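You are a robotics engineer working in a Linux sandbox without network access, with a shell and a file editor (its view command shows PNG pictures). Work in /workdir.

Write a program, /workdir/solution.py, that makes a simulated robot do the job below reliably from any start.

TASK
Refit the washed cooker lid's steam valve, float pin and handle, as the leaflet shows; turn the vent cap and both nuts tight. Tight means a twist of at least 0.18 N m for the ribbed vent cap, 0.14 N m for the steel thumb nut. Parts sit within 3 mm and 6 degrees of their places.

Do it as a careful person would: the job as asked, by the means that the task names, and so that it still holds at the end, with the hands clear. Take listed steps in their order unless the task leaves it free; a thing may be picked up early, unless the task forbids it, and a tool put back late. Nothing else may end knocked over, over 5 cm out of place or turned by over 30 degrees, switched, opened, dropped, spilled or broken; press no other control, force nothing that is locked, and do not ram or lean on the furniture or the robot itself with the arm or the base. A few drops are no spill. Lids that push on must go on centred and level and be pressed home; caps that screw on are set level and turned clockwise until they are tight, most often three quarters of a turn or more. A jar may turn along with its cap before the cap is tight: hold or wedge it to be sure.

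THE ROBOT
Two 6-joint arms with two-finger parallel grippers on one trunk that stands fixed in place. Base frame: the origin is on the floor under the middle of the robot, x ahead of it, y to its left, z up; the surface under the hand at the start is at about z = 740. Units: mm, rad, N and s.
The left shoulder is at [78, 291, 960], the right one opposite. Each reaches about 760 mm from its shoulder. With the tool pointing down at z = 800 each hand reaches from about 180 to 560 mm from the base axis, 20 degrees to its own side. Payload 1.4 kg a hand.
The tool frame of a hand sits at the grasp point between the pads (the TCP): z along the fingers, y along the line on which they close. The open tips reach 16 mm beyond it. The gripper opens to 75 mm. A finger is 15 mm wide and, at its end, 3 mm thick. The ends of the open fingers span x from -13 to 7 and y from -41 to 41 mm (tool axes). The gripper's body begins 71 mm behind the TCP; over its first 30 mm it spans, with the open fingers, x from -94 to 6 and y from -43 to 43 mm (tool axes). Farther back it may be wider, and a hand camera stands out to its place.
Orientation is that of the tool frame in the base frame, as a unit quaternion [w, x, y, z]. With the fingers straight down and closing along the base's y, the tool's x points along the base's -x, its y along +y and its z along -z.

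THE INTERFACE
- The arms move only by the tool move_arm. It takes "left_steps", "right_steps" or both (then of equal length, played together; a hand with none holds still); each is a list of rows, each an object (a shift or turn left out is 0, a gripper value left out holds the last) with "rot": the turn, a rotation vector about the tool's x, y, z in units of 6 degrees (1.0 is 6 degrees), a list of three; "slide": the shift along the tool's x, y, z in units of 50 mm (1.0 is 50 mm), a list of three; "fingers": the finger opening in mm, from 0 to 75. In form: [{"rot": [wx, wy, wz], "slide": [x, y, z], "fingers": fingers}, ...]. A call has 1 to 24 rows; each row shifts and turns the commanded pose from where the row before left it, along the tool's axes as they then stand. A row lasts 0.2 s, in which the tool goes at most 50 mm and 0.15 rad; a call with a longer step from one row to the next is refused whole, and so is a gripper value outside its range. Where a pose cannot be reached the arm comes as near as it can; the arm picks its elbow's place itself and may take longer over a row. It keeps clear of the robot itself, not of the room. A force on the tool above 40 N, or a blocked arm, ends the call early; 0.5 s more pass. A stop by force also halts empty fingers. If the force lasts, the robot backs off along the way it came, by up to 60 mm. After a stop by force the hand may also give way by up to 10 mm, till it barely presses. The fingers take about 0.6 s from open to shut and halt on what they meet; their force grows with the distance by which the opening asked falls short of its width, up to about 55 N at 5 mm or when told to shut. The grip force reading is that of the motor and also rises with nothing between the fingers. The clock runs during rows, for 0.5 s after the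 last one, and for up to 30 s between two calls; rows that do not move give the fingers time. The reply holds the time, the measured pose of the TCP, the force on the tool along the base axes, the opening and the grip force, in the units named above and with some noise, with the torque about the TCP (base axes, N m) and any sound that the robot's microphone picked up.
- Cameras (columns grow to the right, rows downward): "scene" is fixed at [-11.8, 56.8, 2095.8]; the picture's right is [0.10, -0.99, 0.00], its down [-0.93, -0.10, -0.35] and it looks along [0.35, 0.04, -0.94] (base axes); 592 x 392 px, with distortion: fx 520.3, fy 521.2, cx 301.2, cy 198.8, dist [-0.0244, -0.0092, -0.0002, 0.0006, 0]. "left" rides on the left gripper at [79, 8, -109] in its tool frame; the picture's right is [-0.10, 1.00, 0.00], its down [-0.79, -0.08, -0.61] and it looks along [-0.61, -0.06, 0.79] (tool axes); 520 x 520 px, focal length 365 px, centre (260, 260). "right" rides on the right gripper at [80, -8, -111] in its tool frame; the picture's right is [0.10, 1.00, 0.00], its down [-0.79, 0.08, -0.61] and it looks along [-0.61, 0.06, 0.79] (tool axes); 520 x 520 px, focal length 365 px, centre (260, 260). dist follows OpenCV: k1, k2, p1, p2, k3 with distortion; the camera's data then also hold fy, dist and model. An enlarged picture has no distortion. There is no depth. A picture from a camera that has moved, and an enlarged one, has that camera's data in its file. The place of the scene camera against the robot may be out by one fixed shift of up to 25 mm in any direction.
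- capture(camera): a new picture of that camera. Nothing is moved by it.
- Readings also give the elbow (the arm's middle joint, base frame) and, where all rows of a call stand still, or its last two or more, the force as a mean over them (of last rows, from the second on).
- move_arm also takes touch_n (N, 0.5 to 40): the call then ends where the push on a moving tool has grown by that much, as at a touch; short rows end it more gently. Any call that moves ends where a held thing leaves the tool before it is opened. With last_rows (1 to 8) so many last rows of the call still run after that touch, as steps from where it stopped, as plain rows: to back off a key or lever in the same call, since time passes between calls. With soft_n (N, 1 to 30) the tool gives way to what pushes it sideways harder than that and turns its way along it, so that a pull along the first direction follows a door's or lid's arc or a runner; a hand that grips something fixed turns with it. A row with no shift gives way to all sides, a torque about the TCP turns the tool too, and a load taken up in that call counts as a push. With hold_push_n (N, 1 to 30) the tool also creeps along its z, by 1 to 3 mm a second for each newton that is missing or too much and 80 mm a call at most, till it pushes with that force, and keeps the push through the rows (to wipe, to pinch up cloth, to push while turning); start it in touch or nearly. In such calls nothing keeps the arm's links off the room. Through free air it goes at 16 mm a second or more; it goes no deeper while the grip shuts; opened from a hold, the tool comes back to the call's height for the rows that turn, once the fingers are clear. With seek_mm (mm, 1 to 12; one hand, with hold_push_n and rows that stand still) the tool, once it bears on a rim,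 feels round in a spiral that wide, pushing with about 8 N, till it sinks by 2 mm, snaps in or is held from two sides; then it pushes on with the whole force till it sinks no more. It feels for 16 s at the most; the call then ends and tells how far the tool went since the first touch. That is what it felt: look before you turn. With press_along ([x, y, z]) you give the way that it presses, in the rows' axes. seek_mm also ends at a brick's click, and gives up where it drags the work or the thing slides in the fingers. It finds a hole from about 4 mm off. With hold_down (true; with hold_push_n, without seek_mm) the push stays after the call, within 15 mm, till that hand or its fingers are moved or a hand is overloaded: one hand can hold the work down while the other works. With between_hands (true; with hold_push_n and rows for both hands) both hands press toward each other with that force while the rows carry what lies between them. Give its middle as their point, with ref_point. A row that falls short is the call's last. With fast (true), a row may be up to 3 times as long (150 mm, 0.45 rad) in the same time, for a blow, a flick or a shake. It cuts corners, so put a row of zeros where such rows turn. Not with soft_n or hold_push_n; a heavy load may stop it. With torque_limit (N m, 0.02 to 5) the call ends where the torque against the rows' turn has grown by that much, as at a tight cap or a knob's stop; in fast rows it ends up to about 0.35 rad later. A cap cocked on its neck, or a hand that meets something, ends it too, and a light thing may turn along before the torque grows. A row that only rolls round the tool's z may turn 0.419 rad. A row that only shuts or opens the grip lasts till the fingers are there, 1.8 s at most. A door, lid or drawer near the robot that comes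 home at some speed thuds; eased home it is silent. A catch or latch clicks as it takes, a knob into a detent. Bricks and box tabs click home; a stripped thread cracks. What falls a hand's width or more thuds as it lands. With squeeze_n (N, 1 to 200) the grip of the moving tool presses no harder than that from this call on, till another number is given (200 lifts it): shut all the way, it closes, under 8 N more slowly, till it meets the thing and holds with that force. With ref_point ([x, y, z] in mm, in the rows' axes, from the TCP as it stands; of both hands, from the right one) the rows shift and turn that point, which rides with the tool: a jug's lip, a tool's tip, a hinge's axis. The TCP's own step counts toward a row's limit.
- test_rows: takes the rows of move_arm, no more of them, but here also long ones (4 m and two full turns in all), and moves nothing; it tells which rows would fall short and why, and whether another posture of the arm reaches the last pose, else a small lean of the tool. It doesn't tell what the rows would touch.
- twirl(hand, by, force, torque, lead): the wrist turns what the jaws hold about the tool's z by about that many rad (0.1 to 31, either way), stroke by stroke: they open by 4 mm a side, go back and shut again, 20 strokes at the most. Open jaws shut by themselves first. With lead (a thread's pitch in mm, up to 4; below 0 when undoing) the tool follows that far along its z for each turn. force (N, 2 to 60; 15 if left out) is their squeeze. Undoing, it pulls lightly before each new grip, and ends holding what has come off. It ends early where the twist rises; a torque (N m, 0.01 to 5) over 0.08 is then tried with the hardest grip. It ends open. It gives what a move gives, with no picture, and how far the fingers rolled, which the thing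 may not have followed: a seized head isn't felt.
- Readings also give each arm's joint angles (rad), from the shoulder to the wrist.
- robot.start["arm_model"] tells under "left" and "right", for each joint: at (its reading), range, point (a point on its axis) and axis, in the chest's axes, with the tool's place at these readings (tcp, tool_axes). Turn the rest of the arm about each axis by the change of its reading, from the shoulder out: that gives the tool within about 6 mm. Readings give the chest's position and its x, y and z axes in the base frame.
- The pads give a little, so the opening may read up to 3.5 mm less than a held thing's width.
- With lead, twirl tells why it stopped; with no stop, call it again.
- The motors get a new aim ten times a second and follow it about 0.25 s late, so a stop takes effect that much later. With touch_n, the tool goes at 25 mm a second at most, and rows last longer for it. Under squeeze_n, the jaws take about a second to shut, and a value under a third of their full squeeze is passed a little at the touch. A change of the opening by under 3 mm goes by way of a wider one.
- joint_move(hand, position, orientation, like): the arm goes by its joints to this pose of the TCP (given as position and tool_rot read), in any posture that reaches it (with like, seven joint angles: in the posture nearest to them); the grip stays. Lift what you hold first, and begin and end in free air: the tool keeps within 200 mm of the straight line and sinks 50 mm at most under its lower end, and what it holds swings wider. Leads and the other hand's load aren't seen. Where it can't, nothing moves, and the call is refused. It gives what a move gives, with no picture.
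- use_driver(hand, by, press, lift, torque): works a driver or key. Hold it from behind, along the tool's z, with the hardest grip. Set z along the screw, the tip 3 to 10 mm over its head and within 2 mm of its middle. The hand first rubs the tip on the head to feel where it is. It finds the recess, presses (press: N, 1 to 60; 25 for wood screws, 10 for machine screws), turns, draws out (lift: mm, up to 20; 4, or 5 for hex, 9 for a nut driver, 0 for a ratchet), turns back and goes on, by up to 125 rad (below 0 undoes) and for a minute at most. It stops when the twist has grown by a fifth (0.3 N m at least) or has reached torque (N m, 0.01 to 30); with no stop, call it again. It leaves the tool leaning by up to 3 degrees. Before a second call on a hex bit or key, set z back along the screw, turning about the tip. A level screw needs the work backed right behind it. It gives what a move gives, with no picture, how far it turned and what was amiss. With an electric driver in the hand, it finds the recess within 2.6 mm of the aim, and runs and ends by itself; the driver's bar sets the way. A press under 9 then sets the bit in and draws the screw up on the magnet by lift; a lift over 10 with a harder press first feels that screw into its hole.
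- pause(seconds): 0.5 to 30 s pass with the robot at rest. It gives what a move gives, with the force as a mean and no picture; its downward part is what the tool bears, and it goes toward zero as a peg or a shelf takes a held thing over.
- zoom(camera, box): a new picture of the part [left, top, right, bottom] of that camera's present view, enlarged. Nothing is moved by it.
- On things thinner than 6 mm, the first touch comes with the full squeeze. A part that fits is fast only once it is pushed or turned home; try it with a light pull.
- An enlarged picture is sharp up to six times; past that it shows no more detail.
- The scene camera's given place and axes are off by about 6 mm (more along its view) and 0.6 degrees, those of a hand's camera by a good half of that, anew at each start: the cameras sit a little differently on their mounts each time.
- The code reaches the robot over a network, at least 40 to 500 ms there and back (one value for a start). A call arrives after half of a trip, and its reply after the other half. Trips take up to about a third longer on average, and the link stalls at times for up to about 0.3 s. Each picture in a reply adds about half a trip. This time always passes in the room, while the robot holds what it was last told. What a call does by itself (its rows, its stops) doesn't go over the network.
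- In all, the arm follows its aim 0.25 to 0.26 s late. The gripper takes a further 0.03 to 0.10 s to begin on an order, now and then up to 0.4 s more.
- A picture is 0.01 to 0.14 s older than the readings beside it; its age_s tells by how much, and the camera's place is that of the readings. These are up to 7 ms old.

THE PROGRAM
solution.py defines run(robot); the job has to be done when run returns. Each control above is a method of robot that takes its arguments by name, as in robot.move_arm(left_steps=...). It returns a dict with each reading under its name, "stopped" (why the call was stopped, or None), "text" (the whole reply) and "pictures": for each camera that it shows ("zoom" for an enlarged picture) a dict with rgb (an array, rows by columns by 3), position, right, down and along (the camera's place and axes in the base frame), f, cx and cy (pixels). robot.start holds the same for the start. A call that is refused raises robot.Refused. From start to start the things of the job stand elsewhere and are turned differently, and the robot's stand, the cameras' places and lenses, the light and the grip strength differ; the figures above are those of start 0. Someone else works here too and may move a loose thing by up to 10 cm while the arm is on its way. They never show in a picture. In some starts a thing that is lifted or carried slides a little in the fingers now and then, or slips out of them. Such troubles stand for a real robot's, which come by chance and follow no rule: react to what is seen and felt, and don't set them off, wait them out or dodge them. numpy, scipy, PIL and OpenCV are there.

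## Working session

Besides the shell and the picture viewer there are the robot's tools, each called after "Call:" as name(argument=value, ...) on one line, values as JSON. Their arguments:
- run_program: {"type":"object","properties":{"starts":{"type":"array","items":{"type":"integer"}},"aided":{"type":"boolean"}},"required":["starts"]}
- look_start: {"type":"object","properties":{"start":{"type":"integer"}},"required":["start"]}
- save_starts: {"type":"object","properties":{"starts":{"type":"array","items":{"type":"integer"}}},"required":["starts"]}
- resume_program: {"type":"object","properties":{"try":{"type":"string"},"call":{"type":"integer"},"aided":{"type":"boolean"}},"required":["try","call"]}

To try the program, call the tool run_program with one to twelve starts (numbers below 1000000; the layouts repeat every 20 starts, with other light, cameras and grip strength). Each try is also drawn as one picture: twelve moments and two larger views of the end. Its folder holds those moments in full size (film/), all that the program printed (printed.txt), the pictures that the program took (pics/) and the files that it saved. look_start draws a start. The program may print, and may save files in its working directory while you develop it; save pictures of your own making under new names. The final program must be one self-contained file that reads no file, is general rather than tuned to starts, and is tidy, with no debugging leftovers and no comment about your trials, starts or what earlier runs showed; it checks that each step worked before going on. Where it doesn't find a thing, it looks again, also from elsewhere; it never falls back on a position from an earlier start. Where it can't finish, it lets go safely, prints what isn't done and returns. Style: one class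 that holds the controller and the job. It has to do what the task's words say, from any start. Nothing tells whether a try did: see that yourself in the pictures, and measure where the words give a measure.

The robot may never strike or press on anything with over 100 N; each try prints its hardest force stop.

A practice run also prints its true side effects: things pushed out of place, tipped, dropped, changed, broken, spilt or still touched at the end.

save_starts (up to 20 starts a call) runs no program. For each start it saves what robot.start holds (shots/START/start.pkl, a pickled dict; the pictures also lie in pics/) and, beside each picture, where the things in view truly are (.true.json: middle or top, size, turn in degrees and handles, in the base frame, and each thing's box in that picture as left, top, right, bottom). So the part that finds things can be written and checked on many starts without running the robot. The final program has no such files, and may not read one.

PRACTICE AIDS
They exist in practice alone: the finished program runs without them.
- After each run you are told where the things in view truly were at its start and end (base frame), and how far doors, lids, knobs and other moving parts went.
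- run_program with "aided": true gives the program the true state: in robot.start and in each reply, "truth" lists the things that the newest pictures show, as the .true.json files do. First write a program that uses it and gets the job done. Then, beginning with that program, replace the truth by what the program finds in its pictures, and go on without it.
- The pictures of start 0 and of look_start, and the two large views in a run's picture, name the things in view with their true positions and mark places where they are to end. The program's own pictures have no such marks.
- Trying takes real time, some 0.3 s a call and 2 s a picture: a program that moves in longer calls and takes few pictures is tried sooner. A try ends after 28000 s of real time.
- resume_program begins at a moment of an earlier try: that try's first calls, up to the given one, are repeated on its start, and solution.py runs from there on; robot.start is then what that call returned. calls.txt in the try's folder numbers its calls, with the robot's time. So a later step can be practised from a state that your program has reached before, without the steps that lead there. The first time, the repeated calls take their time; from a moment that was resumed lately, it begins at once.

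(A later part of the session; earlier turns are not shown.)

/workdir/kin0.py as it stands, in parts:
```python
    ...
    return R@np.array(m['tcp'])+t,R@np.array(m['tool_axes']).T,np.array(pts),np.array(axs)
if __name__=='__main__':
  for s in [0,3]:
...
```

```bash
cd /workdir; cat runs/004*/printed.txt
```

```text
/workdir/runs/004_start0 2 ['Refused', 'start']
zero 1.2s 1.0 [299.0, 150.3, 977.9] [ 0.   -0.34 -0.11] [0.487, 0.178, 0.0, 1.639, 1.321, 1.573, 0.485] [-0.6, 0.1, 0.1] None []
clock: 1.0
left_position: [299.0, 150.3, 977.9]
left_tool_rot: [0.003, 0.001, 1.0, 0.0]
left_contact_force: [-0.6, 0.1, 0.1]
left_mean force: [0.04, 0.11, -0.12]
left_moment: [0.02, 0.01, 0.0]
left_opening: 75.2
left_finger_force: 0.0
left_joint angles: [0.487, 0.178, 0.0, 1.639, 1.321, 1.573, 0.485]
left_elbow: [118.8, 270.2, 1220.2]
right_position: [264.5, -69.2, 977.9]
right_tool_rot: [0.0, -0.001, 1.0, 0.0]
right_contact_force: [-0.3, -0.9, -1.0]
right_mean force: [-0.14, 0.12, -0.04]
right_moment: [-0.04, 0.01, 0.01]
right_opening: 74.6
right_finger_force: 0.0
right_joint angles: [0.749, 0.255, 0.0, 1.545, 1.34, 1.571, 0.747]
right_elbow: [119.7, -241.7, 1216.4]
left joints allow a turn about the tool's z of: [2.618, -1.571]
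chest position: [-0.0, 0.0, 960.0]
chest axes: [[1.0, 0.0, 0.0], [0.0, 1.0, 0.0], [0.0, 0.0, 1.0]]
dict_keys(['stopped', 'text', 'clock', 'left_position', 'left_tool_rot', 'left_contact_force', 'left_mean force', 'left_moment', 'left_opening', 'left_finger_force', 'left_joint angles', 'left_elbow', 'right_position', 'right_tool_rot', 'right_contact_force', 'right_mean force', 'right_moment', 'right_opening', 'right_finger_force', 'right_joint angles', 'right_elbow', "left joints allow a turn about the tool's z of", 'chest position', 'chest axes', 'pictures'])
zero 0.8s 1.9 [299.0, 150.3, 977.9] [ 0.   -0.34 -0.11] [0.487, 0.178, 0.0, 1.639, 1.321, 1.573, 0.485] [0.3, -0.7, 0.0] None []
fwd150 down120 1.8s 3.8 [449.9, 152.3, 859.0] [ 0.   -0.69  0.  ] [0.33, 0.791, 0.0, 1.203, 1.136, 1.576, 0.328] [-4.9, 1.1, -0.7] None []
zero 0.8s 4.7 [450.0, 152.0, 859.0] [ 0.   -0.69  0.  ] [0.33, 0.791, 0.0, 1.203, 1.136, 1.576, 0.33] [-2.1, 0.6, -0.8] None []
zero5 1.7s 6.3 [450.0, 152.0, 859.0] [ 0.   -0.69  0.  ] [0.33, 0.791, 0.0, 1.203, 1.136, 1.576, 0.33] [-3.6, 1.3, 0.0] None []
+x1 1.5s 7.2 [450.8, 151.8, 859.2] [ 0.   -0.69 -0.11] [0.33, 0.794, 0.0, 1.196, 1.14, 1.576, 0.33] [-2.2, 1.8, -1.5] None []
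+x1 0.6s 8.1 [451.8, 149.4, 859.8] [ 0.   -0.8  -0.23] [0.335, 0.801, 0.0, 1.182, 1.145, 1.576, 0.33] [3.6, -1.5, 0.5] None []
+x1 0.9s 9.0 [452.2, 150.5, 859.7] [ 0.11 -0.57 -0.23] [0.333, 0.806, 0.0, 1.175, 1.154, 1.576, 0.33] [-7.9, 2.8, -1.2] None []
+x1 0.8s 9.9 [453.5, 150.5, 860.5] [ 0.   -0.69 -0.11] [0.332, 0.808, 0.0, 1.166, 1.155, 1.576, 0.33] [-1.9, 0.7, -0.2] None []
+x1 0.7s 10.7 [454.5, 149.8, 860.0] [ 0.11 -0.57 -0.11] [0.332, 0.815, 0.0, 1.157, 1.159, 1.576, 0.33] [-2.2, 1.0, -0.3] None []
+x1 0.6s 11.6 [455.9, 149.8, 860.1] [ 0.11 -0.57 -0.11] [0.33, 0.82, 0.0, 1.147, 1.164, 1.576, 0.33] [-2.5, -0.3, -0.6] None []
-x1 1.3s 12.5 [456.2, 149.4, 860.1] [ 0.   -0.8  -0.11] [0.332, 0.82, 0.0, 1.147, 1.162, 1.576, 0.33] [0.5, -0.2, -0.1] None []
-x1 0.6s 13.4 [454.3, 148.7, 858.9] [ 0.11 -0.46 -0.23] [0.335, 0.82, 0.0, 1.154, 1.161, 1.576, 0.33] [7.5, -2.5, 0.7] None []
-x1 0.7s 14.2 [452.5, 150.5, 856.7] [ 0.34  0.   -0.11] [0.332, 0.82, 0.0, 1.162, 1.161, 1.576, 0.33] [2.4, -0.7, 1.1] None []
-x1 0.7s 15.1 [450.6, 151.1, 855.2] [ 0.34  0.23 -0.11] [0.332, 0.817, 0.0, 1.175, 1.154, 1.576, 0.33] [2.3, -0.5, -0.8] None []
-x1 0.7s 16.0 [449.7, 151.1, 854.6] [ 0.34  0.23 -0.11] [0.333, 0.813, 0.0, 1.183, 1.15, 1.576, 0.33] [2.0, -0.9, -0.3] None []
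-x1 0.7s 16.9 [448.9, 151.2, 855.0] [ 0.34  0.23 -0.23] [0.333, 0.81, 0.0, 1.189, 1.148, 1.576, 0.33] [1.8, -0.9, -0.6] None []
-x1 1.2s 17.7 [447.3, 151.2, 856.5] [ 0.34  0.23 -0.23] [0.335, 0.803, 0.0, 1.196, 1.148, 1.576, 0.33] [7.7, -2.8, -0.3] None []
-x1 0.6s 18.6 [447.3, 151.6, 856.0] [ 0.34  0.11 -0.23] [0.333, 0.801, 0.0, 1.201, 1.145, 1.576, 0.33] [2.1, -1.2, -0.3] None []
+y1 0.9s 19.5 [446.4, 152.5, 856.5] [ 0.34  0.11 -0.11] [0.332, 0.796, 0.0, 1.208, 1.143, 1.576, 0.33] [2.1, -0.9, 0.7] None []
+y1 0.6s 20.4 [446.4, 153.0, 856.0] [ 0.34  0.23 -0.11] [0.332, 0.796, 0.0, 1.21, 1.141, 1.576, 0.33] [1.2, -0.8, -0.2] None []
+y1 0.6s 21.2 [446.7, 153.2, 855.8] [0.34 0.11 0.  ] [0.33, 0.796, 0.0, 1.211, 1.14, 1.576, 0.33] [1.4, -1.4, 1.6] None []
+y1 0.7s 22.1 [445.5, 154.0, 856.1] [0.34 0.11 0.  ] [0.33, 0.789, 0.0, 1.22, 1.136, 1.576, 0.328] [1.2, -1.6, 0.7] None []
+y1 1.4s 23.0 [446.1, 154.8, 856.2] [ 0.34  0.11 -0.11] [0.328, 0.789, 0.0, 1.222, 1.134, 1.576, 0.326] [0.5, -2.1, 0.3] None []
+y1 0.7s 23.8 [446.0, 155.0, 856.1] [ 0.34  0.11 -0.11] [0.326, 0.787, 0.0, 1.222, 1.134, 1.576, 0.326] [2.3, -1.3, 0.6] None []
-y1 0.8s 24.7 [445.6, 153.5, 856.6] [ 0.34  0.   -0.23] [0.332, 0.787, 0.0, 1.222, 1.134, 1.576, 0.326] [5.6, -1.8, 0.3] None []
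-y1 1.1s 25.8 [445.9, 154.4, 856.3] [ 0.34  0.11 -0.11] [0.328, 0.787, 0.0, 1.222, 1.134, 1.576, 0.326] [-0.4, 0.4, 1.0] None []
-y1 1.2s 26.8 [445.3, 152.8, 856.6] [ 0.34  0.11 -0.34] [0.333, 0.789, 0.0, 1.218, 1.138, 1.576, 0.328] [-7.1, 3.5, -0.7] None []
-y1 1.1s 27.7 [446.6, 152.5, 857.5] [ 0.23 -0.23 -0.23] [0.332, 0.787, 0.0, 1.216, 1.136, 1.576, 0.328] [0.0, -0.3, -0.7] None []
-y1 1.8s 28.7 [446.7, 152.2, 857.4] [ 0.23 -0.23 -0.23] [0.332, 0.789, 0.0, 1.216, 1.134, 1.576, 0.328] [0.3, -0.2, 0.7] None []
-y1 0.9s 29.5 [447.5, 152.2, 858.4] [ 0.11 -0.34 -0.23] [0.332, 0.789, 0.0, 1.211, 1.136, 1.574, 0.328] [-2.0, 1.0, -0.5] None []
-y1 0.9s 30.4 [447.1, 150.5, 858.3] [ 0.11 -0.34 -0.23] [0.335, 0.789, 0.0, 1.211, 1.136, 1.574, 0.332] [-0.9, 1.1, -0.5] None []
-y1 1.1s 31.3 [446.6, 148.9, 858.3] [ 0.11 -0.34 -0.23] [0.339, 0.789, 0.0, 1.21, 1.138, 1.574, 0.335] [-6.9, 3.0, -0.5] None []
+z1 0.9s 32.2 [447.3, 149.1, 859.6] [ 0.11 -0.34 -0.23] [0.339, 0.787, 0.0, 1.206, 1.14, 1.574, 0.335] [-2.6, 0.2, -0.5] None []
+z1 1.0s 33.0 [447.1, 149.1, 859.8] [ 0.11 -0.34 -0.23] [0.339, 0.787, 0.0, 1.206, 1.143, 1.574, 0.335] [-1.4, 1.2, 0.2] None []
+z1 1.8s 33.9 [448.3, 148.5, 862.1] [ 0.   -0.57 -0.23] [0.339, 0.787, 0.0, 1.196, 1.148, 1.574, 0.335] [-1.9, 1.3, 0.0] None []
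+z1 0.9s 34.8 [447.8, 148.7, 862.4] [ 0.11 -0.46 -0.23] [0.339, 0.787, 0.0, 1.196, 1.15, 1.574, 0.335] [-0.1, 1.1, 0.0] None []
+z1 0.9s 35.6 [447.1, 149.4, 863.0] [ 0.11 -0.34 -0.23] [0.339, 0.787, 0.0, 1.194, 1.157, 1.574, 0.335] [-1.9, 0.0, -0.6] None []
+z1 0.8s 36.5 [447.2, 149.3, 863.0] [ 0.11 -0.34 -0.23] [0.339, 0.787, 0.0, 1.194, 1.155, 1.574, 0.335] [-2.1, 1.3, -0.1] None []
-z1 0.8s 37.4 [448.9, 149.7, 864.1] [ 0.   -0.57 -0.11] [0.335, 0.787, 0.0, 1.189, 1.155, 1.574, 0.335] [5.3, -2.1, 0.1] None []
-z1 1.0s 38.3 [448.5, 148.8, 863.7] [ 0.11 -0.57 -0.23] [0.339, 0.789, 0.0, 1.189, 1.155, 1.574, 0.335] [0.2, -0.6, -0.4] None []
-z1 1.3s 39.1 [448.8, 149.9, 863.5] [ 0.11 -0.57  0.  ] [0.335, 0.789, 0.0, 1.189, 1.155, 1.574, 0.335] [-2.8, 1.5, 0.8] None []
-z1 1.1s 40.0 [448.8, 148.3, 863.5] [ 0.   -0.57 -0.11] [0.339, 0.789, 0.0, 1.189, 1.154, 1.574, 0.337] [1.0, -0.9, 0.3] None []
-z1 0.7s 40.9 [448.5, 148.1, 862.8] [ 0.   -0.57 -0.11] [0.339, 0.789, 0.0, 1.19, 1.152, 1.574, 0.337] [0.5, 0.4, -0.1] None []
-z1 0.7s 41.8 [448.7, 148.6, 861.9] [ 0.   -0.57 -0.11] [0.339, 0.791, 0.0, 1.19, 1.15, 1.574, 0.337] [-0.7, 0.6, 0.6] None []
-z1 0.9s 42.6 [449.0, 148.8, 861.2] [ 0.   -0.69 -0.11] [0.339, 0.789, 0.0, 1.197, 1.145, 1.574, 0.337] [6.0, -1.1, 1.1] None []
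-z1 1.0s 43.5 [447.6, 149.0, 859.5] [ 0.11 -0.34 -0.11] [0.339, 0.792, 0.0, 1.201, 1.143, 1.574, 0.337] [-1.1, 1.3, 0.2] None []
1.5494871139526367 clock: 44.6
left_position: [447.6, 149.0, 859.6]
left_tool_rot: [0.003, 0.001, 1.0, 0.001]
left_contact_force: [-1.1, -0.1, 0.8]
left_mean force: [-0.54, 0.22, 0.35]
left_moment: [0.02, 0.0, -0.01]
left_opening: 75.2
left_finger_force: 0.1
left_joint angles: [0.339, 0.791, 0.0, 1.201, 1.143, 1.574, 0.337]
left_elbow: [255.6, 232.3, 1146.2]
right_position: [264.5, -69.2, 977.9]
right_tool_rot: [0.0, -0.001, 1.0, 0.0]
right_contact_force: [0.3, -0.3, 0.2]
right_mean force: [-0.05, -0.03, 0.05]
right_moment: [-0.03, 0.04, -0.01]
right_opening: 74.6
right_finger_force: 0.1
right_joint angles: [0.749, 0.255, 0.0, 1.545, 1.34, 1.571, 0.747]
right_elbow: [119.7, -241.7, 1216.4]
chest position: [-0.0, 0.0, 960.0]
chest axes: [[1.0, 0.0, 0.0], [0.0, 1.0, 0.0], [0.0, 0.0, 1.0]]
0.9128999710083008 taken dict_keys(['stopped', 'text', 'taken', 'pictures'])
0.9726977348327637 5.20 times; it has an f, cx and cy of its own dict_keys(['stopped', 'text', '5.20 times; it has an f, cx and cy of its own', 'pictures']) (520, 520, 3)
0.43906331062316895 {'stopped': None, 'text': 'left hand would fall short: row 1 (row 1: joint 4 at its end (1 is at the shoulder); short by 236.0 mm and 0.0 rad; no clear posture reaches the last pose from here)', 'left hand would fall short': 'row 1 (row 1: joint 4 at its end (1 is at the shoulder); short by 236.0 mm and 0.0 rad; no clear posture reaches the last pose from here)', 'pictures': {}}
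1.0303280353546143 clock: 46.4
left_position: [401.3, 303.1, 899.5]
left_tool_rot: [0.001, -0.005, 1.0, 0.003]
left_contact_force: [4.1, 0.6, -0.3]
left_moment: [0.0, -0.01, 0.01]
left_opening: 75.2
left_finger_force: 0.0
left_joint angles: [-0.007, 0.466, 0.0, 1.567, 1.105, 1.576, 0.003]
left_elbow: [198.4, 301.4, 1195.6]
right_position: [264.3, -69.0, 977.9]
right_tool_rot: [0.0, -0.001, 1.0, 0.0]
right_contact_force: [0.3, -0.8, -1.3]
right_moment: [-0.01, 0.03, 0.04]
right_opening: 74.6
right_finger_force: 0.1
right_joint angles: [0.749, 0.255, 0.0, 1.545, 1.34, 1.571, 0.747]
right_elbow: [119.7, -241.7, 1216.4]
chest position: [-0.0, 0.0, 960.0]
chest axes: [[1.0, 0.0001, 0.0], [-0.0001, 1.0, -0.0001], [0.0, 0.0001, 1.0]]
```

```bash
mkdir -p /workdir/dev; cd /workdir
cat > dev/base.py <<'EOF'
import numpy as np,time,pickle
from scipy.spatial.transform import Rotation as Rot
np.set_printoptions(precision=2,suppress=True,linewidth=200)
SIDE={'left':1,'right':-1}
def rv(v): return Rot.from_rotvec(v).as_matrix()
def lg(R): return Rot.from_matrix(R).as_rotvec()
def Rx(a): return rv([a,0,0])
def Ry(a): return rv([0,a,0])
def Rz(a): return rv([0,0,a])
DOWN=np.diag([-1.,1,-1])
T0=np.array([[0,0,1.],[0,1,0],[-1,0,0]])
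def tool(az,tilt,side=0): return Rz(az)@Rx(side)@Ry(-tilt)@DOWN
def fk(h,q):
    s=SIDE[h];q1,q2,_,q4,q5,q6,q7=q
    R=Rz(-s*q1);p=np.array([60,300*s,960.])+R@[20,0,0]
    R=R@Ry(q2);p=p+R@[0,0,264]
    R=R@Ry(q4-np.pi/2);p=p+R@[245,0,60]
    R=R@Ry(q5);p=p+R@[74,0,0]
    R=R@Rz(s*(q6-np.pi/2))@Rx(-s*q7)@T0
    return p+R@[44,0,166.33],R
LO=np.array([-2.58309,-1.53589,0,0.03491,-1.53589,0.03491,-2.05949]);HI=np.array([3.01942,2.05949,0,3.05433,1.53589,3.10669,2.05949])
def ik(h,p,R):
    s=SIDE[h];W=np.array(p)-R@[44,0,166.33]-[60,300*s,960]
    a=np.arctan2(W[1],W[0]);A=Rz(-a)@R@T0.T
    z=A[:,0];yaw=np.arcsin(np.clip(z[1],-1,1));phi=np.arctan2(-z[2],z[0])
    B=(Ry(phi)@Rz(yaw)).T@A;roll=np.arctan2(B[2,1],B[1,1])
    r=np.hypot(W[0],W[1])-20-74*np.cos(phi);hh=W[2]+74*np.sin(phi)
    d=np.hypot(r,hh);L2=np.hypot(245,60)
    c=(d*d-264**2-L2**2)/(2*264*L2)
    if abs(c)>1: return None
    e=np.arccos(c);q2=np.arctan2(r,hh)-np.arctan2(L2*np.sin(e),264+L2*np.cos(e))
    q4=e+np.arctan2(60,245)
    q=np.array([-s*a,q2,0,q4,phi-q2-q4+np.pi/2,np.pi/2+s*yaw,-s*roll])
    return q if (q>=LO-1e-9).all() and (q<=HI+1e-9).all() else None
class Bot:
    def __init__(s,robot):
        s.robot=robot;s.r=robot.start;s.cmd={h:s.pose(h) for h in SIDE};s.shots=[];s.f=open('log.txt','a')
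    def log(s,*a): print(*a,file=s.f,flush=True)
    def pose(s,h):
        q=s.r[h+'_tool_rot'];return np.array(s.r[h+'_position']),Rot.from_quat(list(q[1:])+[q[0]]).as_matrix()
    def rows(s,h,p,R,step=40,n=None):
        p0,R0=s.cmd[h];p=np.array(p,float);w=lg(R0.T@R)
        n=n or max(1,int(np.ceil(max(np.linalg.norm(p-p0)/step,np.linalg.norm(w)/0.14))))
        return [{'slide':list((R0@rv(w*i/n)).T@(p-p0)/n/50),'rot':list(w/n/np.radians(6))} for i in range(n)]
    def go(s,h,p,R=None,step=40,fingers=None,n=None,**k):
        R=s.cmd[h][1] if R is None else R
        rows=s.rows(h,p,R,step,n)
        if fingers is not None: rows[0]['fingers']=fingers
        for i in range(0,len(rows),24):
            s.r=s.robot.move_arm(**{h+'_steps':rows[i:i+24]},**k)
            if s.r['stopped']: break
        s.cmd[h]=(np.array(p,float),R)
        if s.r['stopped']: s.log('STOP',s.r['stopped']);s.cmd[h]=s.pose(h)
        return s.r
    def grip(s,h,w,**k):
        s.r=s.robot.move_arm(**{h+'_steps':[{'fingers':w}]},**k);return s.r
    def shot(s,cam,box=None,tag=''):
        r=s.robot.capture(camera=cam) if box is None else s.robot.zoom(camera=cam,box=[float(b) for b in box])
        p=r['pictures'][cam if box is None else 'zoom']
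        p=dict(p,cam=cam,tag=tag,box=box,read={k:v for k,v in s.r.items() if k not in('pictures','text')},truth=r.get('truth'))
        s.shots.append(p);return p
    def save(s): pickle.dump(s.shots,open('shots.pkl','wb'))
def project(c,P):
    d=np.atleast_2d(P)-c['position'];z=d@c['along']
    return np.stack([c['cx']+c['f']*(d@c['right'])/z,c['cy']+c['f']*(d@c['down'])/z],-1)
EOF
cat > /tmp/t.py <<'EOF'
import sys;sys.path.insert(0,'/workdir/dev')
from base import *
for s in [0,3]:
  d=pickle.load(open(f'/workdir/shots/{s}/start.pkl','rb'))
  for h in SIDE:
    q=d['arm_model'][h]['at'];p,R=fk(h,q);print(p,d[h+'_position'],ik(h,p,R)-q, np.abs(R-np.array(d['arm_model'][h]['tool_axes']).T).max())
    c=d['pictures'][h];print(R.T@(c['position']-p),(R.T@np.array([c['right'],c['down'],c['along']]).T).T.round(4).tolist())
for D in [450,490,540,580,610,640,670,700,720]:
  for z in [755,800]:
    ok=[t for t in range(-60,90) if (q:=ik('left',[60+D,300,z],tool(0,np.radians(t)))) is not None and q[3]>0.24+0.35]
    print(D,z,ok[:1],ok[-1:],end=' | ')
  print()
for D in [200,250,300,350,400]:
  for z in [755,900,1000]:
    ok=[t for t in range(-60,90) if (q:=ik('left',[60+D,300,z],tool(0,np.radians(t)))) is not None and q[3]>0.24+0.35]
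    print(D,z,ok[:1],ok[-1:],end=' | ')
  print()
EOF
python3 /tmp/t.py
```

```text
[298.92 150.41 977.97] [298.9, 150.3, 977.9] [-0. -0.  0. -0.  0.  0. -0.] 0.00010650713367909865
[  78.1     8.29 -108.62] [[-0.098, 0.9952, 0.0001], [-0.7868, -0.0775, -0.6123], [-0.6094, -0.06, 0.7906]]
[264.46 -69.28 977.86] [264.4, -69.2, 977.9] [-0. -0.  0. -0.  0.  0.  0.] 5.813924981937137e-05
[  80.4    -8.12 -110.3 ] [[0.0974, 0.9953, -0.0001], [-0.7867, 0.0769, -0.6125], [-0.6096, 0.0597, 0.7904]]
[238.28 489.6  997.79] [238.3, 489.6, 997.8] [ 0.  0.  0. -0.  0.  0.  0.] 6.560676506823441e-05
[  79.66    7.53 -110.61] [[-0.0986, 0.9951, -0.0022], [-0.7873, -0.0795, -0.6115], [-0.6086, -0.0585, 0.7913]]
[ 283.31 -434.97  996.94] [283.2, -435.0, 997.0] [-0.  0.  0.  0. -0.  0. -0.] 0.0001600366948571316
[  80.49   -7.73 -110.42] [[0.0967, 0.9953, -0.0026], [-0.7876, 0.075, -0.6117], [-0.6088, 0.0612, 0.7911]]
450 755 [-8] [73] | 450 800 [-7] [77] | 
490 755 [2] [78] | 490 800 [3] [81] | 
540 755 [14] [84] | 540 800 [15] [87] | 
580 755 [23] [89] | 580 800 [25] [89] | 
610 755 [31] [89] | 610 800 [32] [89] | 
640 755 [38] [89] | 640 800 [39] [89] | 
670 755 [46] [89] | 670 800 [47] [89] | 
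700 755 [56] [89] | 700 800 [56] [89] | 
720 755 [64] [89] | 720 800 [63] [89] | 
200 755 [-60] [33] | 200 900 [-41] [64] | 200 1000 [-10] [77] | 
250 755 [-52] [46] | 250 900 [-32] [65] | 250 1000 [-8] [89] | 
300 755 [-41] [57] | 300 900 [-24] [72] | 300 1000 [-5] [89] | 
350 755 [-31] [63] | 350 900 [-17] [83] | 350 1000 [0] [89] | 
400 755 [-21] [68] | 400 900 [-9] [86] | 400 1000 [6] [89] | 
```

```bash
cd /workdir; cat > solution.py <<'EOF'
import sys;sys.path.insert(0,'/workdir/dev')
from base import *
def run(robot):
    b=Bot(robot);T=robot.start['truth']
    def find(n,k=0): return np.array([t['centre'] for t in T if n in t['name']][k])
    def zoom(h,P,rad,tag):
        c=b.shot(h,None,tag+'_full')
        u=project(c,P)[0];w=max(44,c['f']*rad/np.linalg.norm(P-c['position'])+22)
        u=np.clip(u,w,520-w)
        b.shot(h,[u[0]-w,u[1]-w,u[0]+w,u[1]+w],tag)
    def look(h,P,tilt,back,rad,tag,daz=0):
        az=np.arctan2(P[1]-300*SIDE[h],P[0]-60)+daz
        R=tool(az,np.radians(tilt));p=P-R[:,2]*back
        if ik(h,p,R) is None: b.log('unreach',tag);return
        b.go(h,p,R);zoom(h,P,rad,tag)
    b.go('left',[250,450,980],DOWN);b.go('right',[250,-450,980],DOWN)
    c=b.shot('scene',None,'scene')
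    for t in T:
        u=project(c,t['centre'])[0];w=50 if 'lid' not in t['name'] else 85
        if 'board' in t['name']: continue
        b.shot('scene',[u[0]-w,u[1]-w*.66,u[0]+w,u[1]+w*.66],'scene_'+t['name'])
    L=find('lid')
    for n,rad in[('ring',30),('body',22),('ball',10),('pin',14),('cap',35)]:
        look('left',find(n),15,80,rad,n+'15');look('left',find(n),40,70,rad,n+'40')
    look('left',L,20,170,150,'lidL20');look('left',L,40,120,150,'lidL40')
    b.go('left',[250,450,980],DOWN)
    look('right',L,10,170,150,'lidR10');look('right',L,30,130,150,'lidR30')
    for n,o,rad in[('neck',[45,37,10],30),('guide',[45,-55,10],15),('stud1',[-35,72,10],15),('stud2',[-35,-72,10],15)]:
        look('right',L+o,20,70,rad,n+'20');look('right',L+o,45,60,rad,n+'45')
    look('right',find('nut'),10,70,15,'nut10');look('right',find('nut'),45,60,15,'nut45')
    look('right',find('handle'),0,120,90,'handle0');look('right',find('handle'),30,120,90,'handle30',0.9)
    b.go('right',[300,-300,950],DOWN)
    for w in[75,50,30,16,0]:
        b.grip('right',w);b.shot('right',None,f'fing{w}')
    b.shot('right',[210,170,310,270],'fing0z')
    b.save()
EOF
```

```text
(no output)
```

Call:
run_program(starts=[7], aided=true)

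```text
start 7: the program ran to its end; ended at 78 s after 100 calls; force stops 0; side effects: none; picture: runs/005_start7/film.png
truly, at the start (base frame, mm): orange sealing ring middle [497.0, 163.0, 756.0], turned 95.0 degrees; steam valve body middle [564.0, 276.0, 766.0], turned 103.0 degrees; steel valve ball middle [487.0, 60.0, 760.0], turned -38.0 degrees; red float pin middle [425.0, 253.0, 763.0], turned 5.0 degrees; bow handle middle [375.0, -257.0, 768.0], turned -14.0 degrees; ribbed vent cap middle [369.0, 215.0, 759.0], turned 10.0 degrees; steel thumb nut middle [347.0, -40.0, 747.0], turned -115.0 degrees; steel thumb nut middle [357.0, -108.0, 747.0], turned 101.0 degrees; spare cooker lid middle [515.0, -83.0, 776.0], turned -90.0 degrees; grey work board middle [560.0, 47.0, 755.0], turned -90.0 degrees
truly, at the end (base frame, mm): orange sealing ring middle [497.0, 163.0, 756.0], turned 95.0 degrees; steam valve body middle [564.0, 276.0, 766.0], turned 103.0 degrees; steel valve ball middle [487.0, 60.0, 760.0], turned -38.0 degrees; red float pin middle [425.0, 253.0, 763.0], turned 5.0 degrees; bow handle middle [375.0, -257.0, 768.0], turned -14.0 degrees; ribbed vent cap middle [369.0, 215.0, 759.0], turned 10.0 degrees; steel thumb nut middle [347.0, -40.0, 747.0], turned -115.0 degrees; steel thumb nut middle [357.0, -108.0, 747.0], turned 101.0 degrees; spare cooker lid middle [515.0, -83.0, 776.0], turned -90.0 degrees
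```

```bash
cd /workdir; cat runs/005*/log.txt; cat > dev/show.py <<'EOF'
import sys,pickle,glob,cv2,numpy as np,re
def sheet(ims,out,cols=4,size=440,tags=None):
    T=[]
    for k,im in enumerate(ims):
        s=size/max(im.shape[:2]);im=cv2.resize(np.ascontiguousarray(im),None,fx=s,fy=s,interpolation=cv2.INTER_AREA if s<1 else cv2.INTER_CUBIC)
        t=np.zeros((size,size,3),np.uint8);t[:im.shape[0],:im.shape[1]]=im[:size,:size]
        if tags: cv2.putText(t,str(tags[k]),(3,14),0,.45,(0,0,0),3);cv2.putText(t,str(tags[k]),(3,14),0,.45,(255,255,0),1)
        T.append(t)
    while len(T)%cols: T.append(T[0]*0)
    M=np.vstack([np.hstack(T[i:i+cols]) for i in range(0,len(T),cols)])
    cv2.imwrite(out,M[:,:,::-1])
def load(run): return pickle.load(open(glob.glob(f'/workdir/runs/{run}*/shots.pkl')[0],'rb'))
if __name__=='__main__':
    S=[(i,s) for i,s in enumerate(load(sys.argv[1])) if re.search(sys.argv[2],s['tag'])]
    sheet([s['rgb'] for i,s in S],'/tmp/a.png',int(sys.argv[3]),int(sys.argv[4]),[f"{i} {s['tag']}" for i,s in S])
EOF
python3 dev/show.py 005 '^(ring|body|ball|pin|cap|nut)\d+$' 4 420
```

```text
unreach lidL20
```

View /tmp/a.png

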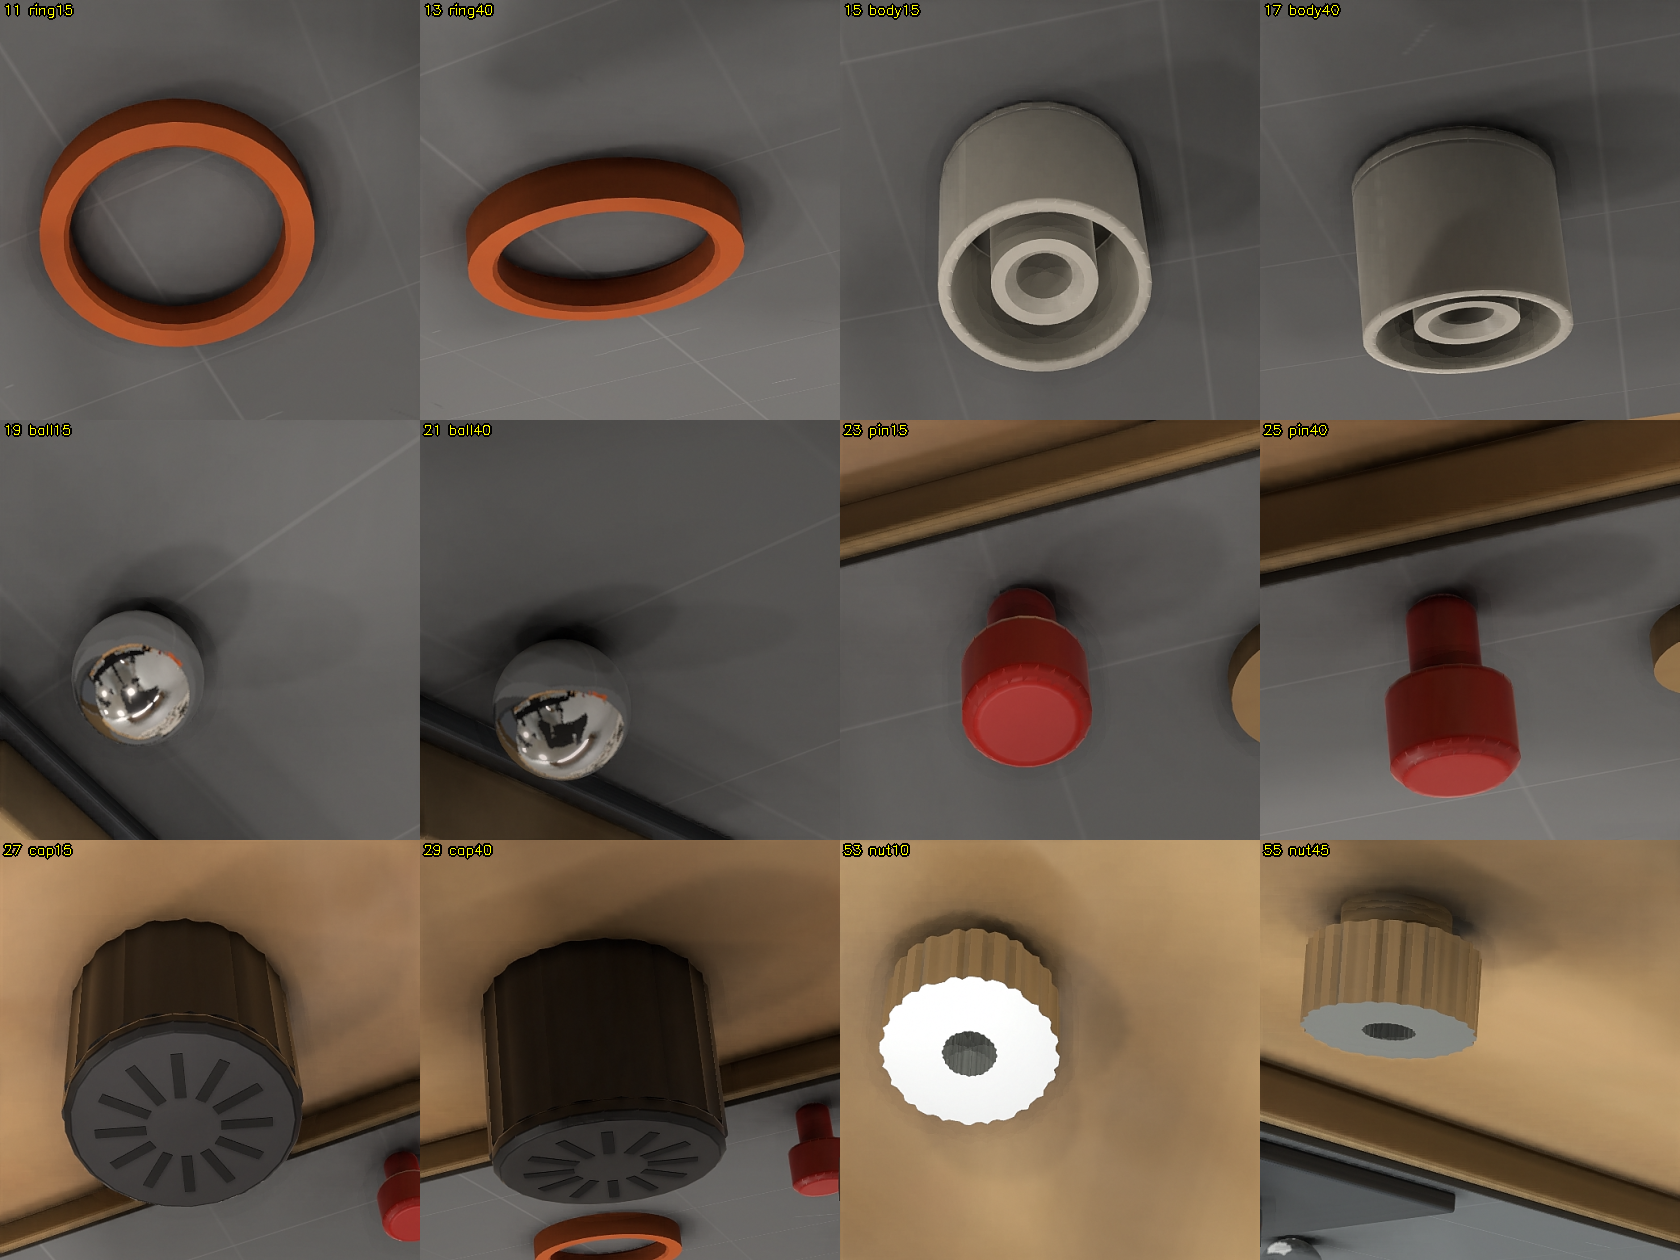

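```bash
cd /workdir; python3 dev/show.py 005 '^(lid[LR]\d+|neck\d+|guide\d+|stud1\d+|handle\d+|fing(75|16|0z)|neck45_full|lidR10_full)$' 4 420
```

```text
(no output)
```

View /tmp/a.png

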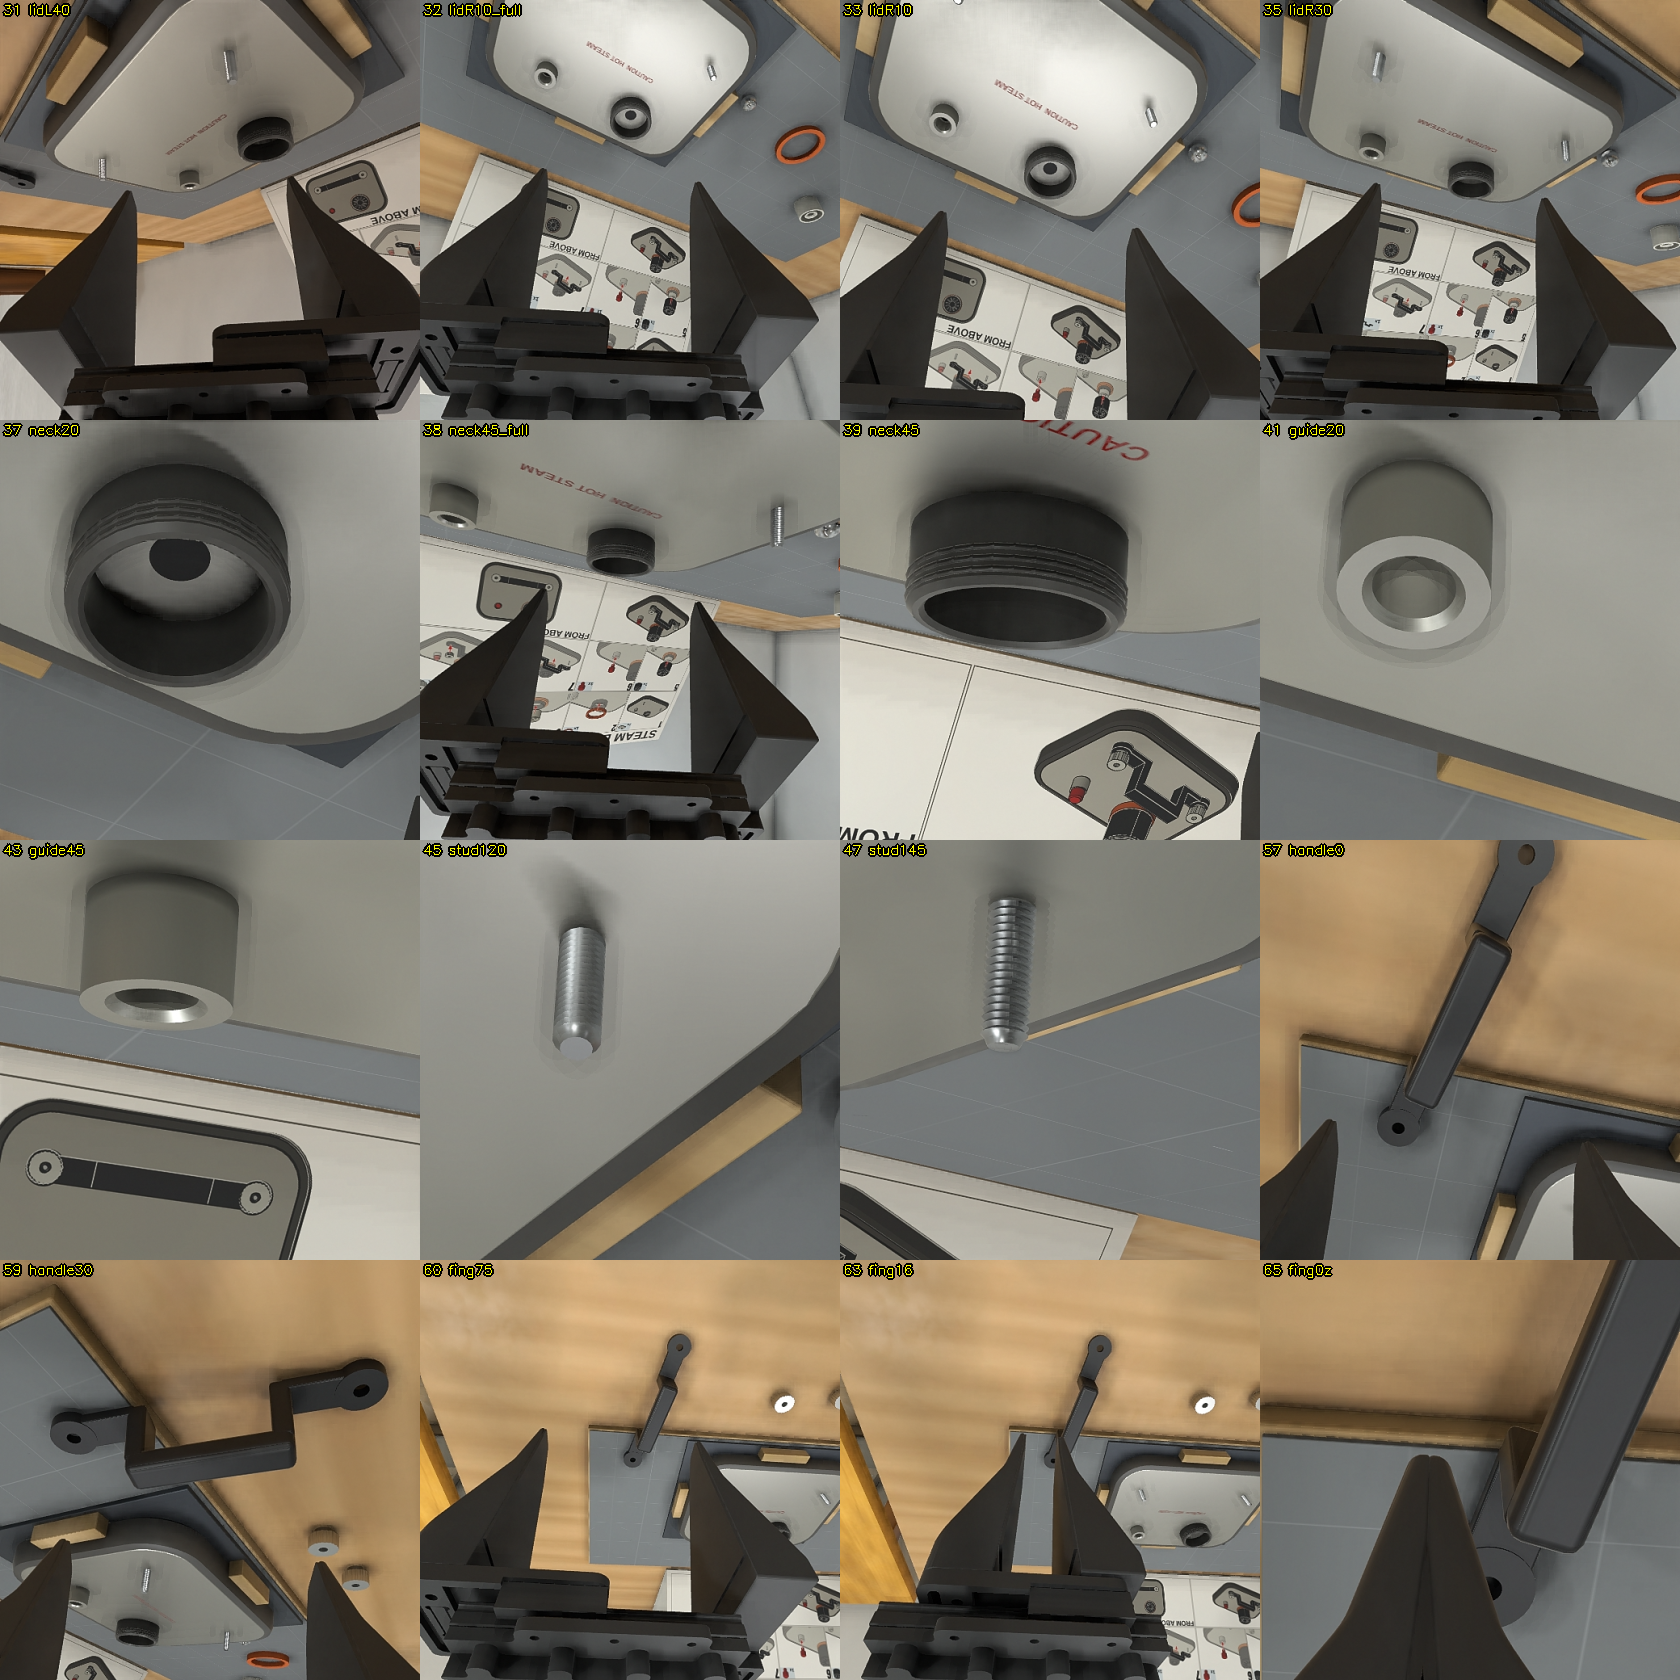

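```bash
cd /workdir; cat > /tmp/t.py <<'EOF'
import sys;sys.path.insert(0,'/workdir/dev')
from base import *
from show import *
S=load('005')
for i,s in enumerate(S[:10]): print(i,s['tag'])
def rect(c,ctr,half,res):
    g=np.arange(-half,half,res);Y,X=np.meshgrid(-g,-g)
    P=np.stack([X+ctr[0],Y+ctr[1],X*0+ctr[2]],-1).reshape(-1,3)
    u=project(c,P).reshape(len(g),len(g),2).astype(np.float32)
    im=cv2.remap(c['rgb'],u[...,0],u[...,1],cv2.INTER_CUBIC)
    for k in range(-half,half,10):
        j=int((k+half)/res);col=(255,0,0) if k%50==0 else (0,255,255)
        im[j,::6]=col;im[::6,j]=col
    return im
a=rect(S[9],[515,-83,774],150,0.33)
b=rect(S[0],[560,47,752],400,0.88)
sheet([a,b],'/tmp/a.png',2,910)
EOF
python3 /tmp/t.py
```

```text
0 scene
1 scene_orange sealing ring
2 scene_steam valve body
3 scene_steel valve ball
4 scene_red float pin
5 scene_bow handle
6 scene_ribbed vent cap
7 scene_steel thumb nut
8 scene_steel thumb nut
9 scene_spare cooker lid
```

View /tmp/a.png

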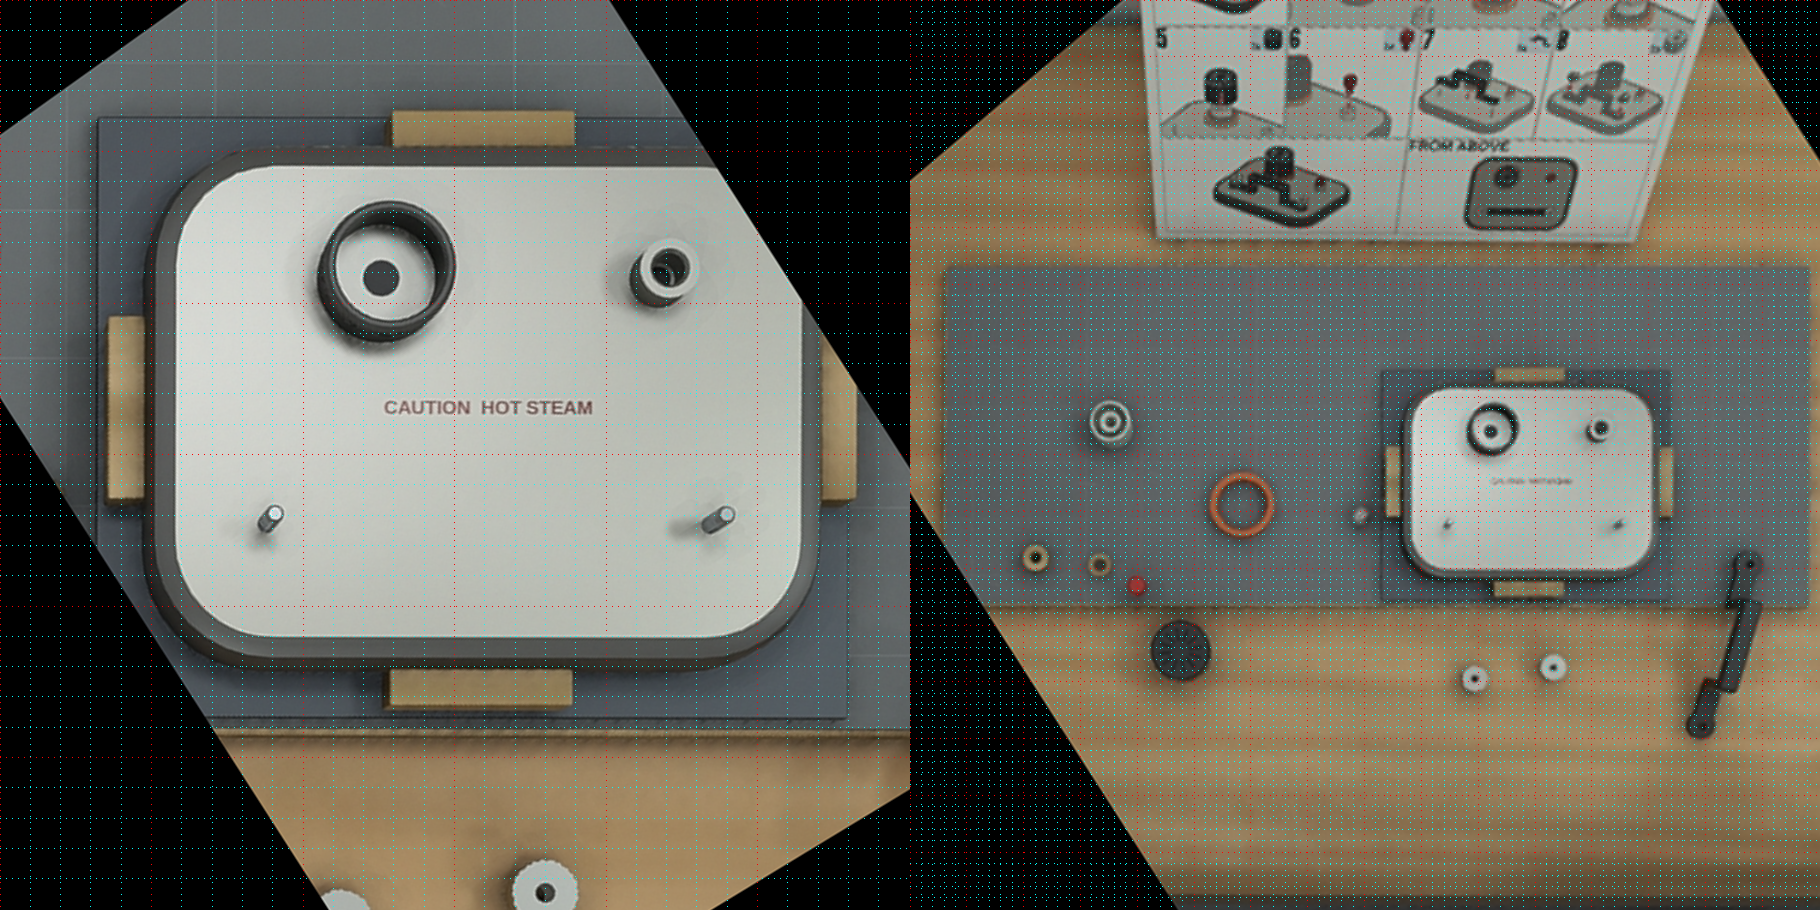

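```bash
cd /workdir; cat > solution.py <<'EOF'
import sys;sys.path.insert(0,'/workdir/dev')
from base import *
def run(robot):
    b=Bot(robot);T=robot.start['truth'];rng=np.random.default_rng(0)
    def find(n,k=0): return np.array([t['centre'] for t in T if n in t['name']][k])
    L=find('lid');pickle.dump(T,open('truth.pkl','wb'))
    for h in SIDE: b.go(h,[280,400*SIDE[h],960],DOWN)
    for h in SIDE:
        b.go(h,[300,330*SIDE[h],860],DOWN)
        for w in[75,40,0]:
            b.grip(h,w);b.shot(h,[110,150,410,450],f'fing{w}')
        b.shot(h,[210,170,310,270],'fingz0')
        b.grip(h,75)
        b.go(h,[280,400*SIDE[h],960],DOWN)
    b.go('right',[330,-200,880],DOWN)
    for k,az in enumerate([0,1.5]):
        b.go('right',[330,-200,880],tool(az,0))
        c=b.robot.capture(camera='scene')['pictures']['scene'];u=project(c,[330,-200,950])[0];w=c['f']*170/np.linalg.norm(c['position']-[330,-200,950])
        try: b.shot('scene',[max(0,u[0]-w),max(0,u[1]-w*.66),min(591,u[0]+w),min(391,u[1]+w*.66)],f'grip{k}')
        except Exception as e: b.log(e)
    b.go('right',[280,-400,960],DOWN)
    for h in SIDE:
        n=0
        while n<14:
            az=np.arctan2(L[1]-300*SIDE[h],L[0]-60)+rng.uniform(-.8,.8)
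            R=tool(az,np.radians(rng.uniform(0,50)),rng.uniform(-.25,.25));p=L-R[:,2]*rng.uniform(110,230)+R[:,0]*-15
            q=ik(h,p,R)
            if q is None or q[3]<0.5 or p[2]<870 or abs(q[6])>1.9: continue
            b.go(h,p,R);b.shot(h,None,'lid');n+=1
        b.go(h,[280,400*SIDE[h],960],DOWN)
    b.save()
EOF
```

```text
(no output)
```

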